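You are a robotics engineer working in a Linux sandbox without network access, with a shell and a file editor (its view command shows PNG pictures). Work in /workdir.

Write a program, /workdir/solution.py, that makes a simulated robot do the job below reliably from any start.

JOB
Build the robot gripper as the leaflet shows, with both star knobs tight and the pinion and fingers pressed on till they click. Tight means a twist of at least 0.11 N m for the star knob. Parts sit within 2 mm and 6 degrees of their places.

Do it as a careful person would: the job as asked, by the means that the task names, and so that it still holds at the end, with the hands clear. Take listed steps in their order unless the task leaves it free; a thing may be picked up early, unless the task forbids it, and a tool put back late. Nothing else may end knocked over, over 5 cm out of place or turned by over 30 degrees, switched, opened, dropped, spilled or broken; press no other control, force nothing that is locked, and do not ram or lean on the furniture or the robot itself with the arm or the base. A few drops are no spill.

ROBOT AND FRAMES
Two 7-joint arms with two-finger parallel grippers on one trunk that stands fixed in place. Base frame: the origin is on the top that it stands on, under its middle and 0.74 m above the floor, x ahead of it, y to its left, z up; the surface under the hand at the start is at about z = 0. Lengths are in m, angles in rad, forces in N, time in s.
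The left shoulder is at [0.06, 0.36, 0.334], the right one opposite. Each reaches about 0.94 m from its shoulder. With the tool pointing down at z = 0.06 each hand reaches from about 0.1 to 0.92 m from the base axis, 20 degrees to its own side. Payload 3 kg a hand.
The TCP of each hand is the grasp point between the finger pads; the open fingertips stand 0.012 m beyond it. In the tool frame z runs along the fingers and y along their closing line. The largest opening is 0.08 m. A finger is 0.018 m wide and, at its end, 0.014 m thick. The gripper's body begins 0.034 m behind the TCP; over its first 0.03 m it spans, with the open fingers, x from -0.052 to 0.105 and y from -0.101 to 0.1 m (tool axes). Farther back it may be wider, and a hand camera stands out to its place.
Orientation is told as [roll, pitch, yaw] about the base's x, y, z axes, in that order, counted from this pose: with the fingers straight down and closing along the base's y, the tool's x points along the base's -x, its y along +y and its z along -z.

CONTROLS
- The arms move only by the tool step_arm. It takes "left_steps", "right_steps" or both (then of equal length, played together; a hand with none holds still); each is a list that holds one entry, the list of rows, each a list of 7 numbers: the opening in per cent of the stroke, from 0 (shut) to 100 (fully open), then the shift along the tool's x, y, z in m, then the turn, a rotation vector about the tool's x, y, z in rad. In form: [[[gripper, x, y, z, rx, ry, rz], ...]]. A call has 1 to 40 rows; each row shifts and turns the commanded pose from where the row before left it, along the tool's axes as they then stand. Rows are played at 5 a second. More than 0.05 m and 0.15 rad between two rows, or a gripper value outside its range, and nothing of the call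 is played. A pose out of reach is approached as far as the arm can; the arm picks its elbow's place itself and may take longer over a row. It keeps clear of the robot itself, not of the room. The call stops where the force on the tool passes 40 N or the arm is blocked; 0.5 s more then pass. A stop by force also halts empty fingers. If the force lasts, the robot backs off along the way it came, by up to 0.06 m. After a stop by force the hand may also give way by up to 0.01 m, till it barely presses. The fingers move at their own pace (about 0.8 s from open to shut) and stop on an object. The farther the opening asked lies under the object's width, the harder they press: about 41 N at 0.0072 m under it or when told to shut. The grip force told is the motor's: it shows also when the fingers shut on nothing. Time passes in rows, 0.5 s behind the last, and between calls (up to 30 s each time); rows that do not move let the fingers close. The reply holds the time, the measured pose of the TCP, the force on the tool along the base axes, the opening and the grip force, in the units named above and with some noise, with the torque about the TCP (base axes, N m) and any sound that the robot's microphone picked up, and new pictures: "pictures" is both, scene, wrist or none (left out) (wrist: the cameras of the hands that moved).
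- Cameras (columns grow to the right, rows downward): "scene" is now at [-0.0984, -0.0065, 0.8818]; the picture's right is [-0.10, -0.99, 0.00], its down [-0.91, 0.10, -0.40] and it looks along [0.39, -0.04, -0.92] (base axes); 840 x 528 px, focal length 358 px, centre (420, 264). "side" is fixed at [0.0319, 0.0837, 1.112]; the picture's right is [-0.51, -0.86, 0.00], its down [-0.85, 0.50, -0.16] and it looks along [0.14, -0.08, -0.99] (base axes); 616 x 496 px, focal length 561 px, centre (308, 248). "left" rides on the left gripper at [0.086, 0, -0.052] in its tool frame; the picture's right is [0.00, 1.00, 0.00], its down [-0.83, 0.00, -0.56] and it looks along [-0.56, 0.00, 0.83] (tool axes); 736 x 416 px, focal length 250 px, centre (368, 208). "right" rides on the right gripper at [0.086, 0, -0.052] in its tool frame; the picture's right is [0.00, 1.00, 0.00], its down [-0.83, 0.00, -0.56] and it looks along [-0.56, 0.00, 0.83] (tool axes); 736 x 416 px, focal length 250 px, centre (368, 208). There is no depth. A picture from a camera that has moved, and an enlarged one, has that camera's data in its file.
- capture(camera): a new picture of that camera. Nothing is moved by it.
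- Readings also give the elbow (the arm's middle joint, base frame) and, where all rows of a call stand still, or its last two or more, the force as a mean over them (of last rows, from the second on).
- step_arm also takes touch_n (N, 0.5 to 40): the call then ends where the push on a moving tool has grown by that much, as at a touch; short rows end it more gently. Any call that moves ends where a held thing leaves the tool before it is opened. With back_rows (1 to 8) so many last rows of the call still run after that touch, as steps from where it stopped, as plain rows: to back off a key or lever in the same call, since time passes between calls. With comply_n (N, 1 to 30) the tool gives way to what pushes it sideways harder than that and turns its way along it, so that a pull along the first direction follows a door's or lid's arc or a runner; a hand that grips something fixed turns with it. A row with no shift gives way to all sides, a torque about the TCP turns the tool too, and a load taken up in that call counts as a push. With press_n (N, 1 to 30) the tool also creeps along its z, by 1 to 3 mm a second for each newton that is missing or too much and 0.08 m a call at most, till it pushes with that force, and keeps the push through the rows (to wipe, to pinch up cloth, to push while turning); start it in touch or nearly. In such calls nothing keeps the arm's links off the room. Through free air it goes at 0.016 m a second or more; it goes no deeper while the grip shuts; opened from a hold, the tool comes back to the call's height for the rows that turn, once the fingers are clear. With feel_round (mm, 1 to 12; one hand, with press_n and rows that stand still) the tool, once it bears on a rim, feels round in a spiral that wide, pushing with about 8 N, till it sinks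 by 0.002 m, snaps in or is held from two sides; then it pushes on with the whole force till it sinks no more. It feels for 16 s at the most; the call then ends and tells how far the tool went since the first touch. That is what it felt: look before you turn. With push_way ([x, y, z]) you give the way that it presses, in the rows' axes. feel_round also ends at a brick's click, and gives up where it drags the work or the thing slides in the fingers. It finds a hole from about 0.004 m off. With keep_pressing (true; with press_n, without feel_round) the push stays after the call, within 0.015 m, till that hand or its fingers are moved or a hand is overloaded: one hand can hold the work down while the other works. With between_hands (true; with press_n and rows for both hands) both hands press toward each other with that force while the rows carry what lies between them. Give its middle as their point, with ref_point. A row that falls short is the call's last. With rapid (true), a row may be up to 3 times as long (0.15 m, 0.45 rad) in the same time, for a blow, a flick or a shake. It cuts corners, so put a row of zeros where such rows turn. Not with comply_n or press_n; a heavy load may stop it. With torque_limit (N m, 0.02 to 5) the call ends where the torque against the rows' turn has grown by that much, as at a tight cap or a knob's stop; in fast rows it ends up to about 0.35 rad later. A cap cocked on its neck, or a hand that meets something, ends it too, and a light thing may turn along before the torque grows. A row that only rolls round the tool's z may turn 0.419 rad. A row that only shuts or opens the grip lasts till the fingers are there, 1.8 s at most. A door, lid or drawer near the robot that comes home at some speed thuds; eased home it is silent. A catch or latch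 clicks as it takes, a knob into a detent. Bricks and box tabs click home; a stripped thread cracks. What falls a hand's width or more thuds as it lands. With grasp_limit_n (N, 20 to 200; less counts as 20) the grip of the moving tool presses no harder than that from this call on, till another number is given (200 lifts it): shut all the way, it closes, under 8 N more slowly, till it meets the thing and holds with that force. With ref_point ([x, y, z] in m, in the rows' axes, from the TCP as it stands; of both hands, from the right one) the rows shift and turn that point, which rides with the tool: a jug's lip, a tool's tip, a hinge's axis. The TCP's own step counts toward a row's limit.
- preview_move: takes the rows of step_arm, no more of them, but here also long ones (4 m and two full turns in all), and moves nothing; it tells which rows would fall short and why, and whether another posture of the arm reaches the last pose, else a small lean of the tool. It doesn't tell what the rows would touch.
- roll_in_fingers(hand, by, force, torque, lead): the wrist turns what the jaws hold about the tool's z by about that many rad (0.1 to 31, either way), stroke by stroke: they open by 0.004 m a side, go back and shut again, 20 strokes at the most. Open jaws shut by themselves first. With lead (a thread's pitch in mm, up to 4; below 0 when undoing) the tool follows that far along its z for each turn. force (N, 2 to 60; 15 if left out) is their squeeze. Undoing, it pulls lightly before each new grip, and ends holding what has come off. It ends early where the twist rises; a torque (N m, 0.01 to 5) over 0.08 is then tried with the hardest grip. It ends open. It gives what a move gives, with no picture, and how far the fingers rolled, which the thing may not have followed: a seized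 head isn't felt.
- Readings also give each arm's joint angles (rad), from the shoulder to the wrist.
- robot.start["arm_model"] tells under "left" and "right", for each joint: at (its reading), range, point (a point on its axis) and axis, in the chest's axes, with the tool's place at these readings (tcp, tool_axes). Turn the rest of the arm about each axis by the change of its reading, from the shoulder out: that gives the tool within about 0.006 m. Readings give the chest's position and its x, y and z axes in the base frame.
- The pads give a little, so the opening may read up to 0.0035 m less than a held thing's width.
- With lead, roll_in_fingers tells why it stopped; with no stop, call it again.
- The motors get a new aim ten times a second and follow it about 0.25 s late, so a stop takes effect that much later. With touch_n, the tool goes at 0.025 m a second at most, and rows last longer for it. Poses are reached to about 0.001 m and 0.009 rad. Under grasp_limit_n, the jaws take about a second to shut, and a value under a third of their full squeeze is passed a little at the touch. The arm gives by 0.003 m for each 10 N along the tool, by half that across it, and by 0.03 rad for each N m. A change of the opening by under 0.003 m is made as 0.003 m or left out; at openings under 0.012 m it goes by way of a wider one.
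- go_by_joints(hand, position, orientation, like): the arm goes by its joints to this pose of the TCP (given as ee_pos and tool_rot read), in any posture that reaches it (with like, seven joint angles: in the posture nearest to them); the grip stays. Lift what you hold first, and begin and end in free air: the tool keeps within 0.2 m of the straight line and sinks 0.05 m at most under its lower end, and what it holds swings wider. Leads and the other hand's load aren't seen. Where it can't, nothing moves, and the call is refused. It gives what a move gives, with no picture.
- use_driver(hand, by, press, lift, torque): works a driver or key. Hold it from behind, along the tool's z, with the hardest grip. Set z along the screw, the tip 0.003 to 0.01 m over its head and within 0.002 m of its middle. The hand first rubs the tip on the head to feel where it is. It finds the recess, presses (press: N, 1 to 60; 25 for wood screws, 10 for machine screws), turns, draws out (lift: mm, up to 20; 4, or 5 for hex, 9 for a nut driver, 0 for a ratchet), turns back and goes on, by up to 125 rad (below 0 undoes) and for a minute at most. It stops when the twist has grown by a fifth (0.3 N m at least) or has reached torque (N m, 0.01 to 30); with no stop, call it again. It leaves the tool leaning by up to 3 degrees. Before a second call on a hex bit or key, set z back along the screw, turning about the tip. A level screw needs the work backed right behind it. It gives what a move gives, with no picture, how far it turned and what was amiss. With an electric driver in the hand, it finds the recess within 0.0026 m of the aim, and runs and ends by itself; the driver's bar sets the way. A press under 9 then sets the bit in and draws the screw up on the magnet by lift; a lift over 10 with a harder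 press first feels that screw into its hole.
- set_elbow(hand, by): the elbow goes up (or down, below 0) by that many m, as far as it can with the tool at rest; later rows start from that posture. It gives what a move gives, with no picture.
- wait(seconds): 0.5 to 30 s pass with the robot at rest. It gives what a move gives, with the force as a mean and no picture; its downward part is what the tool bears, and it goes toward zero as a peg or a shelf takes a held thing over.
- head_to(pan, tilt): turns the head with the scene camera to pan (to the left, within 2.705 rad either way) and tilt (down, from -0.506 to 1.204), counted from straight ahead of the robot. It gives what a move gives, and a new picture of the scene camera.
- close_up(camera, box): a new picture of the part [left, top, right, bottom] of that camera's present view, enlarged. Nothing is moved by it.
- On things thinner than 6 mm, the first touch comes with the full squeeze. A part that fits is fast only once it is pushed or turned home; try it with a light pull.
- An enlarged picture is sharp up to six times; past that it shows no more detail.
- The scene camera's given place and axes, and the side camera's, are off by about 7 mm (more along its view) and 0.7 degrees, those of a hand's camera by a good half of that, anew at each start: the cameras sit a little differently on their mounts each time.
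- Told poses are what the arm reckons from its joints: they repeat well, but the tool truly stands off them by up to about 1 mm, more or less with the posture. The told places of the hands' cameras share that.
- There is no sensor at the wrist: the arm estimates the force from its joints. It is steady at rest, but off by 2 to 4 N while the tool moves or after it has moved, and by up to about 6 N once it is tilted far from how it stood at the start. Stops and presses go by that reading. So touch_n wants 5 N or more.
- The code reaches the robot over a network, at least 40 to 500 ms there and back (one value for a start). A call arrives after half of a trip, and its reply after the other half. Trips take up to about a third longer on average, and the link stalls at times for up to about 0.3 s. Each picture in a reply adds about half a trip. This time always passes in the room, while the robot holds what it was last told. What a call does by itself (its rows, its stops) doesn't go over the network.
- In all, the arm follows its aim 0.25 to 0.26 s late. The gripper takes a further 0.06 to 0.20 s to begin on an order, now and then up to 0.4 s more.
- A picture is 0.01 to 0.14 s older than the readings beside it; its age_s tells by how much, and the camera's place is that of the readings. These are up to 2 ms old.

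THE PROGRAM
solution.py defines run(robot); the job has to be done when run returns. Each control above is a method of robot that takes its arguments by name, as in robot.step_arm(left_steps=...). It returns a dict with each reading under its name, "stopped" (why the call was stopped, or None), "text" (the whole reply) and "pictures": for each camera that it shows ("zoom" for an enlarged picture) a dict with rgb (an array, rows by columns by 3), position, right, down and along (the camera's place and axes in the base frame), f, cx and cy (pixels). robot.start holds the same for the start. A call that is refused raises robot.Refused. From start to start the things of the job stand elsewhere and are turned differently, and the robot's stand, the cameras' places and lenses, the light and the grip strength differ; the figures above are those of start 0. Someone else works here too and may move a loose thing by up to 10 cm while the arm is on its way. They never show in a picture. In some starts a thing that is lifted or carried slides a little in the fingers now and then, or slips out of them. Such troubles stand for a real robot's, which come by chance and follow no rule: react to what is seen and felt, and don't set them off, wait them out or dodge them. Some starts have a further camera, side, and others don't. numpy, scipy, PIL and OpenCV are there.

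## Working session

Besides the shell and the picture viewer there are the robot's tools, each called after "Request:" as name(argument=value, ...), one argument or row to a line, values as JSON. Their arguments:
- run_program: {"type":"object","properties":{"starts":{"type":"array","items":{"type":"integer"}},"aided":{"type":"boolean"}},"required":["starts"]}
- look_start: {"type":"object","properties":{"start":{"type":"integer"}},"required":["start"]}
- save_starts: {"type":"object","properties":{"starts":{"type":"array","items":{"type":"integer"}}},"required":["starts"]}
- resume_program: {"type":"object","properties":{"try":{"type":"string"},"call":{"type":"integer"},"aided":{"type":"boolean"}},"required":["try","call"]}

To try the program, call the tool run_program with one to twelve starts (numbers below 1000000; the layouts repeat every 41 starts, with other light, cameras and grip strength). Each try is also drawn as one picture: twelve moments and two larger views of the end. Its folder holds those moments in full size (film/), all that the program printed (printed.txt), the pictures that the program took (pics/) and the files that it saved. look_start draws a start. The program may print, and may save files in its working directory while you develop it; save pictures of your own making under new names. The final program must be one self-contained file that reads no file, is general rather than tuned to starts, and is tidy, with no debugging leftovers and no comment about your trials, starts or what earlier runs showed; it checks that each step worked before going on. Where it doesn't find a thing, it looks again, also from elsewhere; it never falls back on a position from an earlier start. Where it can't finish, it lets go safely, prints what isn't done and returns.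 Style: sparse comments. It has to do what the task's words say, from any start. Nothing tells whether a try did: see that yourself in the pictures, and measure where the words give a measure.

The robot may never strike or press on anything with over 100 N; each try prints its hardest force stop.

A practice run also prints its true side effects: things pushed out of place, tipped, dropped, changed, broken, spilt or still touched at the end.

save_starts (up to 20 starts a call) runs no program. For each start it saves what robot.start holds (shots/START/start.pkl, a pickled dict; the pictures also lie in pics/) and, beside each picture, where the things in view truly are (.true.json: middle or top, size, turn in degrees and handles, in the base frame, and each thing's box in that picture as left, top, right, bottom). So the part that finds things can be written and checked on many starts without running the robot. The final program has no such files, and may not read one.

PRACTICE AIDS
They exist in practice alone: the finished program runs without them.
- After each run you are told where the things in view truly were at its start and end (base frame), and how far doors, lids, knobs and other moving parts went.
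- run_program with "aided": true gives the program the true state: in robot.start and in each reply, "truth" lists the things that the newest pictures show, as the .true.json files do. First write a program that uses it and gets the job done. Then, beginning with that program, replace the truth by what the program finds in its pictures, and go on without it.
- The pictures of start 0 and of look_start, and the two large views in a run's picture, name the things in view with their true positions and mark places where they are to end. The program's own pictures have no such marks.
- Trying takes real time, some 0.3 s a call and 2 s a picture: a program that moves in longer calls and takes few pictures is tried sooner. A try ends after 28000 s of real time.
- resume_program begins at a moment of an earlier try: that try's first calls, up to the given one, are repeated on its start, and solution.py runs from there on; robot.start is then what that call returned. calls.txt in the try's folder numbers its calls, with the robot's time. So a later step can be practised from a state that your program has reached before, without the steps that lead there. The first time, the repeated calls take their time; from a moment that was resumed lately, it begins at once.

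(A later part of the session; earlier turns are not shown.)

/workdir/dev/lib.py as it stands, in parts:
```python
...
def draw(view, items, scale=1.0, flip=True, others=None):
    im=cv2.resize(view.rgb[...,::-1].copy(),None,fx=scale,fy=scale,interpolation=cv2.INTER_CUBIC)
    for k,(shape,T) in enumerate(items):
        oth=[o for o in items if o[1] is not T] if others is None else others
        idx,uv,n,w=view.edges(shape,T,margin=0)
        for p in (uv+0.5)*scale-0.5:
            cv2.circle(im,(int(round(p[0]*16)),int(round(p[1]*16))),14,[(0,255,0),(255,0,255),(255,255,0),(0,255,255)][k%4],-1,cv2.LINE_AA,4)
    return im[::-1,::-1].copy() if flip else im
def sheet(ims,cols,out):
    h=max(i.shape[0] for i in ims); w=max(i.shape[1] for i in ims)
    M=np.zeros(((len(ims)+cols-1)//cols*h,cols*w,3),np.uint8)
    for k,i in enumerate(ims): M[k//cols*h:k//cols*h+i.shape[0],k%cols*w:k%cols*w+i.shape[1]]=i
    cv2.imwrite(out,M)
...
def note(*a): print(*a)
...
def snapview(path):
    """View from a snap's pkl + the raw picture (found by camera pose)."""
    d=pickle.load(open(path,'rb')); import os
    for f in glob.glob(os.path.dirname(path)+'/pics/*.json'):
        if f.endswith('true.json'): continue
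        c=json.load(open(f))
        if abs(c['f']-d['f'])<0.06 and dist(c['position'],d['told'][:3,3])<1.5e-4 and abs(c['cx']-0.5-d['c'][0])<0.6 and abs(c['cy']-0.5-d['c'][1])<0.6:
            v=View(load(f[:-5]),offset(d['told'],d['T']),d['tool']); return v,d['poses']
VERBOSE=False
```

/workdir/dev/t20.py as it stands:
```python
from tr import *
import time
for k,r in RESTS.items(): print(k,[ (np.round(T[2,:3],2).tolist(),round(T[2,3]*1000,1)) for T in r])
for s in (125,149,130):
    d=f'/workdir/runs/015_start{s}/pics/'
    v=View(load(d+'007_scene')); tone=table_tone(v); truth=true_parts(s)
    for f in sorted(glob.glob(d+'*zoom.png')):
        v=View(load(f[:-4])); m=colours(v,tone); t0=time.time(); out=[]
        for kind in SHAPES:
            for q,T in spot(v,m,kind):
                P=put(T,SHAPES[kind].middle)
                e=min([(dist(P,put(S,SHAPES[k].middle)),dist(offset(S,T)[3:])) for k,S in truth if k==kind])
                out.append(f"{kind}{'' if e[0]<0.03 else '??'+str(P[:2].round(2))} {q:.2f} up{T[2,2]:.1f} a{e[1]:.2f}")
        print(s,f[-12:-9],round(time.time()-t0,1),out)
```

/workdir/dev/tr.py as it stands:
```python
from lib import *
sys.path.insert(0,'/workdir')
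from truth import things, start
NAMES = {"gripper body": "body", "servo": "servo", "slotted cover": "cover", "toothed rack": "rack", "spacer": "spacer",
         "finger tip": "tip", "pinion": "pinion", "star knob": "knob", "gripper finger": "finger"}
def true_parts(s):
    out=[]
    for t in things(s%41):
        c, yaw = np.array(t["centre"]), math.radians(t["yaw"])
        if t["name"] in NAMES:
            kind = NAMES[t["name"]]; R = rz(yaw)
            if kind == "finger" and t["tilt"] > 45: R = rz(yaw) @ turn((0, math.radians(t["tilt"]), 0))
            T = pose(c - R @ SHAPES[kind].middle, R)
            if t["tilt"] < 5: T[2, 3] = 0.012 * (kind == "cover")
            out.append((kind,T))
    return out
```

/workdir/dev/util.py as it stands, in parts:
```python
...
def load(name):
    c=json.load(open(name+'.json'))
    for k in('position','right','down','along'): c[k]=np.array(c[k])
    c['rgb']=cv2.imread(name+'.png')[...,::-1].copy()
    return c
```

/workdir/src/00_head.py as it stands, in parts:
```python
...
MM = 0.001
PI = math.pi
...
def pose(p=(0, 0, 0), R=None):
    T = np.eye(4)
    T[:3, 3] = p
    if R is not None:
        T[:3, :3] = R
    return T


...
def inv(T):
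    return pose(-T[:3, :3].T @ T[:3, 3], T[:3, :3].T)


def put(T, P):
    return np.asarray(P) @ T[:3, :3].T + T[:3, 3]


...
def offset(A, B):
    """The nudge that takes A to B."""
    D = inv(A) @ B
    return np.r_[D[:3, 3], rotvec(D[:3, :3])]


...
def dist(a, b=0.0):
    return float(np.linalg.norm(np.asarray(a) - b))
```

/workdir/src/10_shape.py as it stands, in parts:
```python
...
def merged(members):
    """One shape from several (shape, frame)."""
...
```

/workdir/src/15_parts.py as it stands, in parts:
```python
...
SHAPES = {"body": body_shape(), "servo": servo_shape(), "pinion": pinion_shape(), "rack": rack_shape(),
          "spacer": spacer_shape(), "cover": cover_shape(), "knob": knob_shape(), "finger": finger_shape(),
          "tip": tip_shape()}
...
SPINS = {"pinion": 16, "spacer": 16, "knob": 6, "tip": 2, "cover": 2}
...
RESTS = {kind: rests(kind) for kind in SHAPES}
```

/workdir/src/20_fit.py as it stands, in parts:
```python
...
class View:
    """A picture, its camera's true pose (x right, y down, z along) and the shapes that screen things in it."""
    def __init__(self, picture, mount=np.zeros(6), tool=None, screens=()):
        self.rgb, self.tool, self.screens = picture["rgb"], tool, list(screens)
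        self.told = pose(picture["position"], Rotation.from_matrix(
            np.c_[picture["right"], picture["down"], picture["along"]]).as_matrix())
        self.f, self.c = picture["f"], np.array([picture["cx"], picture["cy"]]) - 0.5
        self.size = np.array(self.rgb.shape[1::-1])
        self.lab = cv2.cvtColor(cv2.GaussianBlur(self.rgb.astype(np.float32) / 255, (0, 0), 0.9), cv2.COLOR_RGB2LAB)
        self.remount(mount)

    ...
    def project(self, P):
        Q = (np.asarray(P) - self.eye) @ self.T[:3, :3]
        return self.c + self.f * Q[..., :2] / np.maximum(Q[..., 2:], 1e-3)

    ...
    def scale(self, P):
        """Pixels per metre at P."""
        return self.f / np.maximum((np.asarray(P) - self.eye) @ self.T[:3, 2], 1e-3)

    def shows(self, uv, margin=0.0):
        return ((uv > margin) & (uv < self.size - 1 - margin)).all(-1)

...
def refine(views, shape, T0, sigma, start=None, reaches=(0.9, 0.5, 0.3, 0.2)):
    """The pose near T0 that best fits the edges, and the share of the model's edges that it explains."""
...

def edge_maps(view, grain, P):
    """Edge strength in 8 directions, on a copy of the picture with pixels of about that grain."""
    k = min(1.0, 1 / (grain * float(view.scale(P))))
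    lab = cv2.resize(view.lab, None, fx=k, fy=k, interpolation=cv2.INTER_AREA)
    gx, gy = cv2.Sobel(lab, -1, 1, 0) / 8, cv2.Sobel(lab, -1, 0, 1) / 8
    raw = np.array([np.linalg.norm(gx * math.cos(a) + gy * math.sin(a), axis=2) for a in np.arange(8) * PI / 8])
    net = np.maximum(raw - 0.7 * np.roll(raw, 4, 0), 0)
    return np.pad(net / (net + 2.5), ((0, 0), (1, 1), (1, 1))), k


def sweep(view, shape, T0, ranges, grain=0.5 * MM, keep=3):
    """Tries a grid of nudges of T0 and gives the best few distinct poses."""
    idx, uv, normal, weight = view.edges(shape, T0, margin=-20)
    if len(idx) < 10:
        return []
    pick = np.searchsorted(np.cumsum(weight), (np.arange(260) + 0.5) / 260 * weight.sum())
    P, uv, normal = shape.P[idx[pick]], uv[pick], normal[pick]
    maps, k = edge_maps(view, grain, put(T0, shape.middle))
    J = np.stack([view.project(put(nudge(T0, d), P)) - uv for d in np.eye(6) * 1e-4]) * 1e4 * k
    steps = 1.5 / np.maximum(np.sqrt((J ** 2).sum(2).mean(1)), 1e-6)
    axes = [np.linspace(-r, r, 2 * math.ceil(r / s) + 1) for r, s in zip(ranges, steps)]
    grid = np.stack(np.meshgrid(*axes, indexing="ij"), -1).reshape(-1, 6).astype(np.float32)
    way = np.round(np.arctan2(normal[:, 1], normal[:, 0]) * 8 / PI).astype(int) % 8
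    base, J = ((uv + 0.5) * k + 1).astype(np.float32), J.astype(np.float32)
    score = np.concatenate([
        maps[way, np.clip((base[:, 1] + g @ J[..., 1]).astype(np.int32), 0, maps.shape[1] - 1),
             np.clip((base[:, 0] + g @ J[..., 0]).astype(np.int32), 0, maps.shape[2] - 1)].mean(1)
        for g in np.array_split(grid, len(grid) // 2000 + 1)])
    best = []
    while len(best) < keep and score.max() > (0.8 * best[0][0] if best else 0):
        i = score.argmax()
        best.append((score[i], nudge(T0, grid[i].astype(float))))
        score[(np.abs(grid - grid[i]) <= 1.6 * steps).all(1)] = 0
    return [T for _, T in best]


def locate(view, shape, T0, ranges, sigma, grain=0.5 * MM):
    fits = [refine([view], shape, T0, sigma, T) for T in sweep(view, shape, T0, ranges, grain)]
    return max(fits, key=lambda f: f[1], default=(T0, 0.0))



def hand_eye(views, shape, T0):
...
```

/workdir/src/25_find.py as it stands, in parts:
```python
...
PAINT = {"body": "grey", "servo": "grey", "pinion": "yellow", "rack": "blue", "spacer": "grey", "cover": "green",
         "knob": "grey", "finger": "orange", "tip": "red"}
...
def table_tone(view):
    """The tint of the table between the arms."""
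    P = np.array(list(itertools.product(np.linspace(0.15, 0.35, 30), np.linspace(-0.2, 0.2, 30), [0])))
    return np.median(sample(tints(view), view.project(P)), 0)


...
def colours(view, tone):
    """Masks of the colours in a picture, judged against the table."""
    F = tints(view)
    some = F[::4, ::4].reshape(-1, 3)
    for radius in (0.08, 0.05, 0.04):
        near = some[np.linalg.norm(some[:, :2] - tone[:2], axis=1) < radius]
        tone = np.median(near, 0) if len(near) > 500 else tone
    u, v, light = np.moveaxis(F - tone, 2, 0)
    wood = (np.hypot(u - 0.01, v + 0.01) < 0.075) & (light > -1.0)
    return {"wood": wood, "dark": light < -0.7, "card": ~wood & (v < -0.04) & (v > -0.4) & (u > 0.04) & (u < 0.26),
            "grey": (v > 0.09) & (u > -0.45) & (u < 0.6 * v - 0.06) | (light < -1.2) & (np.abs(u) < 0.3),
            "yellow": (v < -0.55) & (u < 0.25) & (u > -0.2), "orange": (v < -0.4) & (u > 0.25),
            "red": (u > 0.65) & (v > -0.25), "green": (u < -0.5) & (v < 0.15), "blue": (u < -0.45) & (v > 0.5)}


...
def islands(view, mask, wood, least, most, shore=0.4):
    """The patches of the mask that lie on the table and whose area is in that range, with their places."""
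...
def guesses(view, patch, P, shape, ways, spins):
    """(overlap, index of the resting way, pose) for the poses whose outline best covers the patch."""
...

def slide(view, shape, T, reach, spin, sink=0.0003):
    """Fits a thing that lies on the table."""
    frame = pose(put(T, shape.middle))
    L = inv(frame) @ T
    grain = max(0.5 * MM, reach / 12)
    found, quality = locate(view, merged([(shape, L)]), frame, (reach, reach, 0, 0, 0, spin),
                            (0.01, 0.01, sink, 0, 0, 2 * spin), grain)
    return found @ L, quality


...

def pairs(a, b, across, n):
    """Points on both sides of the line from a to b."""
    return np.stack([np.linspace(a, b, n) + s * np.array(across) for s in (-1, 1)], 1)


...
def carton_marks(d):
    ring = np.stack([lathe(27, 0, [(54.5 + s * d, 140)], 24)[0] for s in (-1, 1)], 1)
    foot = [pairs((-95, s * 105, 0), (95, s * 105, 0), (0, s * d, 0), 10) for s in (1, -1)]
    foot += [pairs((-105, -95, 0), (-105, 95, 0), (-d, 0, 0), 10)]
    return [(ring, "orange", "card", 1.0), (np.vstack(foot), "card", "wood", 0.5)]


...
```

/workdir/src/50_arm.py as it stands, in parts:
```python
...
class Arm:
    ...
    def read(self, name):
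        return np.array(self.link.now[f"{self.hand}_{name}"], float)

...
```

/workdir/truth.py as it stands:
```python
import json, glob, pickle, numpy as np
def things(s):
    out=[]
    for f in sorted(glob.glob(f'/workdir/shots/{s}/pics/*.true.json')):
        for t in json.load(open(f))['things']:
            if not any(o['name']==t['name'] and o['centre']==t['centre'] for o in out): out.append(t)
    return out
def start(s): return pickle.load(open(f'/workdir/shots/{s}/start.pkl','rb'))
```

View /workdir/v/a.png

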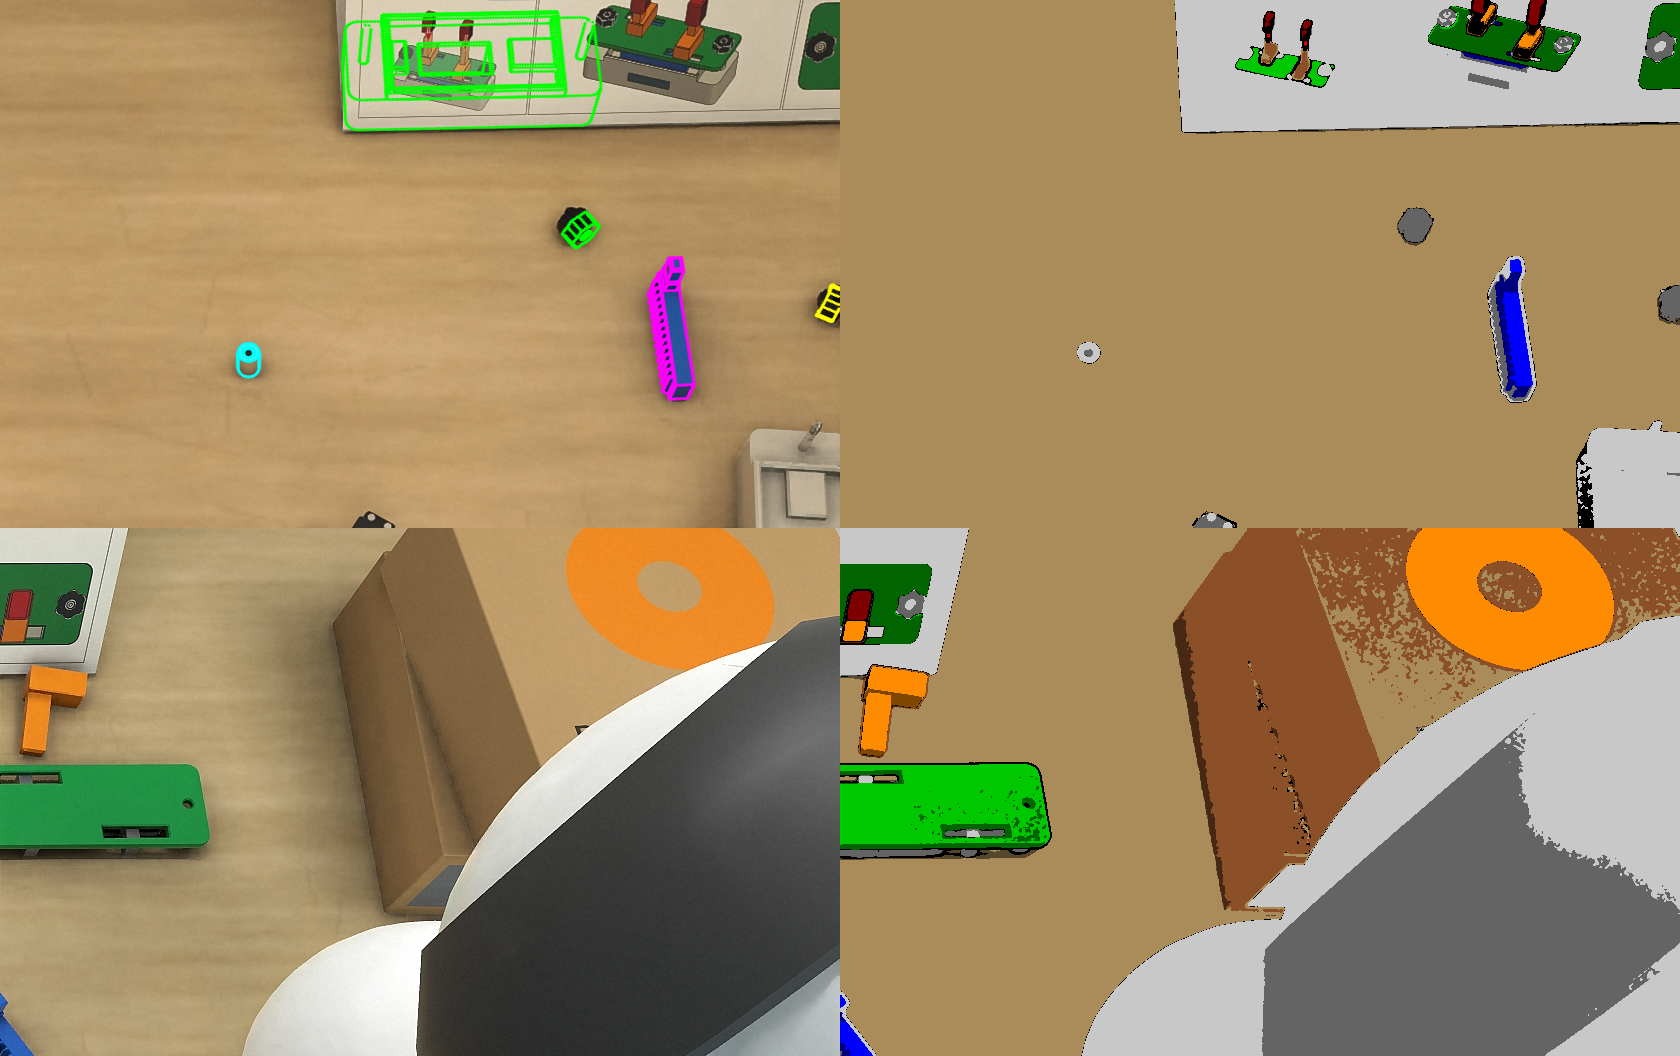

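```bash
cd /workdir; python - <<'E'
p='src/20_fit.py'; s=open(p).read()
a=s.index("def edge_maps"); b=s.index("def sweep")
s=s[:a]+'''def edge_maps(view, grain, P):
    """Edge strength in 8 directions, on a copy of the picture with pixels of about that grain."""
    k = min(1.0, 1.2 ** -round(math.log(grain * float(view.scale(P)), 1.2)))
    if k not in view.maps:
        lab = cv2.resize(view.lab, None, fx=k, fy=k, interpolation=cv2.INTER_AREA)
        gx, gy = cv2.Sobel(lab, -1, 1, 0) / 8, cv2.Sobel(lab, -1, 0, 1) / 8
        xx, xy, yy = (np.einsum("ijk,ijk->ij", a, b) for a, b in ((gx, gx), (gx, gy), (gy, gy)))
        raw = np.sqrt(np.abs([xx * math.cos(a) ** 2 + xy * math.sin(2 * a) + yy * math.sin(a) ** 2
                              for a in np.arange(8) * PI / 8]))
        net = np.maximum(raw - 0.7 * np.roll(raw, 4, 0), 0)
        view.maps[k] = np.pad(net / (net + 2.5), ((0, 0), (1, 1), (1, 1)))
    return view.maps[k], k


'''+s[b:]
s=s.replace('self.rgb, self.tool, self.screens = picture["rgb"], tool, list(screens)','self.rgb, self.tool, self.screens, self.maps = picture["rgb"], tool, list(screens), {}')
s=s.replace('''def locate(view, shape, T0, ranges, sigma, grain=0.5 * MM):
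    fits = [refine([view], shape, T0, sigma, T) for T in sweep(view, shape, T0, ranges, grain)]
    return max(fits, key=lambda f: f[1], default=(T0, 0.0))


''','''def locate(view, shape, T0, ranges, sigma, grain=0.5 * MM, keep=3):
    fits = [refine([view], shape, T0, sigma, T) for T in sweep(view, shape, T0, ranges, grain, keep)]
    return max(fits, key=lambda f: f[1], default=(T0, 0.0))

''')
s=s.replace("def sweep(view, shape, T0, ranges, grain=0.5 * MM, keep=3):","def sweep(view, shape, T0, ranges, grain, keep):")
open(p,'w').write(s)
p='src/25_find.py'; s=open(p).read()
s=s.replace('(v > 0.09) & (u > -0.45) &','(v > 0.09) & (u > -0.35) &').replace('"blue": (u < -0.45) & (v > 0.5)','"blue": (u < -0.32) & (v > 0.45)')
a=s.index("def slide"); b=s.index("def pairs")
s=s[:a]+'''def slide(view, shape, T, reach, spin, sink=0.0003, keep=3):
    """Fits a thing that lies on the table."""
    frame = pose(put(T, shape.middle))
    L = inv(frame) @ T
    found, quality = locate(view, merged([(shape, L)]), frame, (reach, reach, 0, 0, 0, spin),
                            (0.01, 0.01, sink, 0, 0, 2 * spin), max(0.5 * MM, reach / 12), keep)
    return found @ L, quality


def spot(view, masks, kind, shape=None, near=None):
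    """(merit, pose) for each part of that kind in the picture, the best first."""
    mask = masks[PAINT[kind]] if shape is None else ~masks["wood"]
    shape = shape or SHAPES[kind]
    sizes = np.sort(shape.high - shape.low)
    # Bare metal mirrors the table, so a spacer's patch shows only a bit of it.
    shiny = kind == "spacer"
    found = []
    for patch, P in islands(view, mask, masks["wood"], sizes[0] * sizes[1] * (0.08 if shiny else 0.4),
                            sizes[1] * sizes[2] * (1.5 if shiny else 4.5)):
        dark = masks["dark"][patch > 0].mean() > 0.45
        if near is not None and dist(P[:2], near[:2]) > 0.15 or kind in ("servo", "knob", "spacer") and dark == shiny:
            continue
        options = guesses(view, patch, P, shape, RESTS[kind], 48 if shiny else SPINS.get(kind, 1))
        tried, fits = [], []
        for overlap, n, T in options:
            angles = [dist(offset(T, S)[3:]) for m, S in tried if m == n]
            if shiny:
                skip = any(not 0.3 < a < PI - 0.3 for a in angles)
            else:
                skip = overlap < max(0.45, options[0][0] - 0.15) or len(angles) == 3 or min(angles, default=1) < 0.3
            if not skip:
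                tried.append((n, T))
                spin = 0.3 * n if shiny else min(0.2, 1.2 * PI / SPINS.get(kind, 1))
                T, quality = slide(view, shape, T, 0.007 if shiny else 0.002 + shape.radius / 20, spin, keep=2)
                in_view = view.shows(view.project(put(T, shape.P))).mean()
                fits.append((quality * in_view ** 2 * (1 if shiny else min(1, overlap / 0.8)) * (1 if n else 1.1), T))
                note("      guess", kind, np.round(P[:2], 3), n, round(float(overlap), 2), round(quality, 2)) if VERBOSE else None  #DEV
        found += sorted(fits, key=lambda f: -f[0])[:1]
    return sorted(found, key=lambda f: -f[0])


'''+s[b:]
s=s.replace('[(ring, "orange", "card", 1.0), (np.vstack(foot), "card", "wood", 0.5)]','[(ring, "orange", "brown", 1.0), (np.vstack(foot), "card", "wood", 0.5)]')
s=s.replace('''    return {"wood": wood, "dark": light < -0.7, "card": ~wood & (v < -0.04) & (v > -0.4) & (u > 0.04) & (u < 0.26),
''','''    card = ~wood & (v < -0.04) & (v > -0.4) & (u > 0.04) & (u < 0.26)
    return {"wood": wood, "card": card, "brown": wood | card, "dark": light < -0.7,
''')
open(p,'w').write(s)
E
cd dev; python t20.py | tail -18; cat > t22.py <<'E'
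from tr import *
import time
ims=[]
for f in sorted(glob.glob('/workdir/runs/01[34]*/s*_pick_*.pkl')):
    v,(T0,)=snapview(f); kind=f.split('_')[-1][:-4]
    tone=table_tone(View(load(f.rsplit('/',1)[0]+'/pics/000_scene')))
    t0=time.time(); r=spot(v,colours(v,tone),kind)
    print(f[14:],round(time.time()-t0,1),[(round(q,2),(offset(T0,T)*1000).round(1).tolist()) for q,T in r])
    if kind in('knob','pinion'): ims.append(draw(v,[(SHAPES[kind],T) for q,T in r]))
sheet(ims,2,'/workdir/v/a.png')
E
python t22.py
```

```text
125 008 1.0 ['servo??[0.29 0.2 ] 0.21 up1.0 a2.16', 'pinion??[0.23 0.31] 0.23 up0.0 a2.04', 'spacer??[0.3  0.34] 0.45 up0.0 a1.60']
125 009 1.9 ['body??[ 0.06 -0.3 ] 0.11 up1.0 a2.49', 'body??[ 0.05 -0.01] 0.09 up1.0 a0.88', 'servo??[0.23 0.09] 0.22 up0.3 a1.53', 'pinion 0.75 up1.0 a2.74', 'knob??[0.24 0.09] 0.23 up1.0 a0.43']
125 010 0.0 []
125 011 1.3 ['body??[0.31 0.22] 0.16 up1.0 a0.75', 'body??[0.31 0.5 ] 0.10 up1.0 a2.10', 'spacer??[0.38 0.45] 0.43 up0.0 a1.59']
125 012 1.6 ['body??[0.57 0.06] 0.18 up1.0 a0.73', 'rack 0.75 up1.0 a0.01', 'spacer 0.71 up1.0 a2.48']
125 013 2.2 ['rack 0.67 up1.0 a0.00', 'rack 0.22 up1.0 a0.01', 'spacer 0.71 up1.0 a2.23', 'spacer??[ 0.43 -0.33] 0.51 up0.0 a2.13', 'tip 0.63 up1.0 a3.03']
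149 008 0.4 ['body 0.76 up1.0 a0.00']
149 009 2.3 ['body??[ 0.06 -0.29] 0.07 up1.0 a1.38', 'body??[ 0.04 -0.  ] 0.07 up1.0 a1.72', 'pinion 0.71 up1.0 a0.02', 'rack 0.63 up1.0 a0.00', 'knob 0.76 up1.0 a2.63', 'finger 0.74 up-0.1 a0.01', 'tip 0.70 up1.0 a3.14']
149 010 0.2 ['spacer??[ 0.24 -0.32] 0.20 up0.0 a1.77']
149 011 0.5 ['body??[0.3 0.5] 0.06 up1.0 a2.78']
149 012 2.4 ['servo 0.68 up1.0 a0.00', 'rack 0.55 up1.0 a0.00', 'spacer 0.78 up1.0 a0.09', 'spacer??[ 0.29 -0.27] 0.52 up0.0 a2.76', 'finger 0.46 up-0.1 a0.02', 'tip 0.81 up1.0 a0.01', 'tip 0.64 up1.0 a3.14']
149 013 0.5 ['spacer??[ 0.29 -0.29] 0.33 up0.0 a2.75', 'cover 0.39 up1.0 a3.14', 'finger 0.59 up-0.1 a0.01']
130 008 0.0 []
130 009 2.2 ['body 0.37 up1.0 a0.00', 'body??[ 0.05 -0.3 ] 0.08 up1.0 a3.00', 'body??[ 0.04 -0.01] 0.07 up1.0 a3.13', 'servo 0.56 up1.0 a0.01', 'pinion 0.67 up-1.0 a3.14', 'rack 0.65 up1.0 a0.00', 'spacer 0.76 up1.0 a3.09']
130 010 0.3 ['tip 0.20 up1.0 a2.88']
130 011 0.5 ['body??[0.35 0.54] 0.03 up1.0 a0.39']
130 012 1.2 ['body??[ 0.57 -0.13] 0.10 up1.0 a1.48', 'rack 0.59 up1.0 a0.01', 'spacer 0.75 up1.0 a0.26', 'knob 0.61 up1.0 a2.65', 'knob 0.25 up0.0 a1.61']
130 013 0.9 ['cover 0.75 up1.0 a3.14', 'knob 0.58 up1.0 a2.60', 'finger 0.24 up-0.4 a1.57']
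013_start25/s0028_pick_servo.pkl 0.6 [(np.float64(0.47), [0.1, -0.0, 0.4, 0.0, 0.0, 0.4])]
013_start25/s0048_pick_pinion.pkl 0.0 []
013_start25/s0071_pick_rack.pkl 1.0 [(np.float64(0.58), [-0.0, 0.0, 0.0, 0.0, 0.0, 0.0])]
013_start25/s0089_pick_rack.pkl 1.0 [(np.float64(0.6), [-0.0, 0.0, -0.0, 0.0, 0.0, -0.0])]
014_start66/s0030_pick_servo.pkl 0.6 [(np.float64(0.57), [-0.0, -0.0, -0.0, 0.0, 0.0, 0.0])]
014_start66/s0048_pick_pinion.pkl 0.5 [(np.float64(0.9), [0.0, -0.0, -0.0, 0.0, 0.0, 1570.8])]
014_start66/s0070_pick_rack.pkl 1.1 [(np.float64(0.61), [0.0, -0.0, 0.0, 0.0, 0.0, -0.0])]
014_start66/s0088_pick_rack.pkl 1.1 [(np.float64(0.56), [-0.0, 0.0, 0.0, 0.0, 0.0, 0.0])]
014_start66/s0109_pick_spacer.pkl 0.3 [(np.float64(0.9), [-0.0, -0.0, -0.0, -0.0, -0.0, -1937.3])]
014_start66/s0127_pick_spacer.pkl 0.3 [(np.float64(0.93), [0.0, 0.0, -0.0, 0.0, 0.0, 680.7])]
014_start66/s0151_pick_cover.pkl 0.3 [(np.float64(0.25), [-18.6, 0.0, -0.3, 0.0, 0.0, 3141.1])]
014_start66/s0172_pick_knob.pkl 0.2 [(np.float64(0.73), [1.8, -1.0, -0.0, 0.0, 0.0, 522.5])]
014_start9/s0030_pick_servo.pkl 0.6 [(np.float64(0.54), [-0.0, 0.0, 0.0, 0.0, 0.0, -0.1])]
014_start9/s0053_pick_pinion.pkl 0.3 [(np.float64(0.85), [-0.0, 0.0, 0.0, 0.0, 0.0, 1178.1])]
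014_start9/s0079_pick_rack.pkl 0.4 [(np.float64(0.58), [-0.0, -0.0, -0.0, 0.0, 0.0, -0.0])]
014_start9/s0101_pick_rack.pkl 0.4 [(np.float64(0.55), [0.4, -0.0, -0.3, 0.0, 0.0, 0.0])]
014_start9/s0123_pick_spacer.pkl 0.2 [(np.float64(0.93), [-0.0, -0.0, -0.0, -0.0, -0.0, -2286.4])]
014_start9/s0141_pick_spacer.pkl 0.2 [(np.float64(0.84), [-0.0, 0.0, 0.0, 0.0, 0.0, -959.9])]
```

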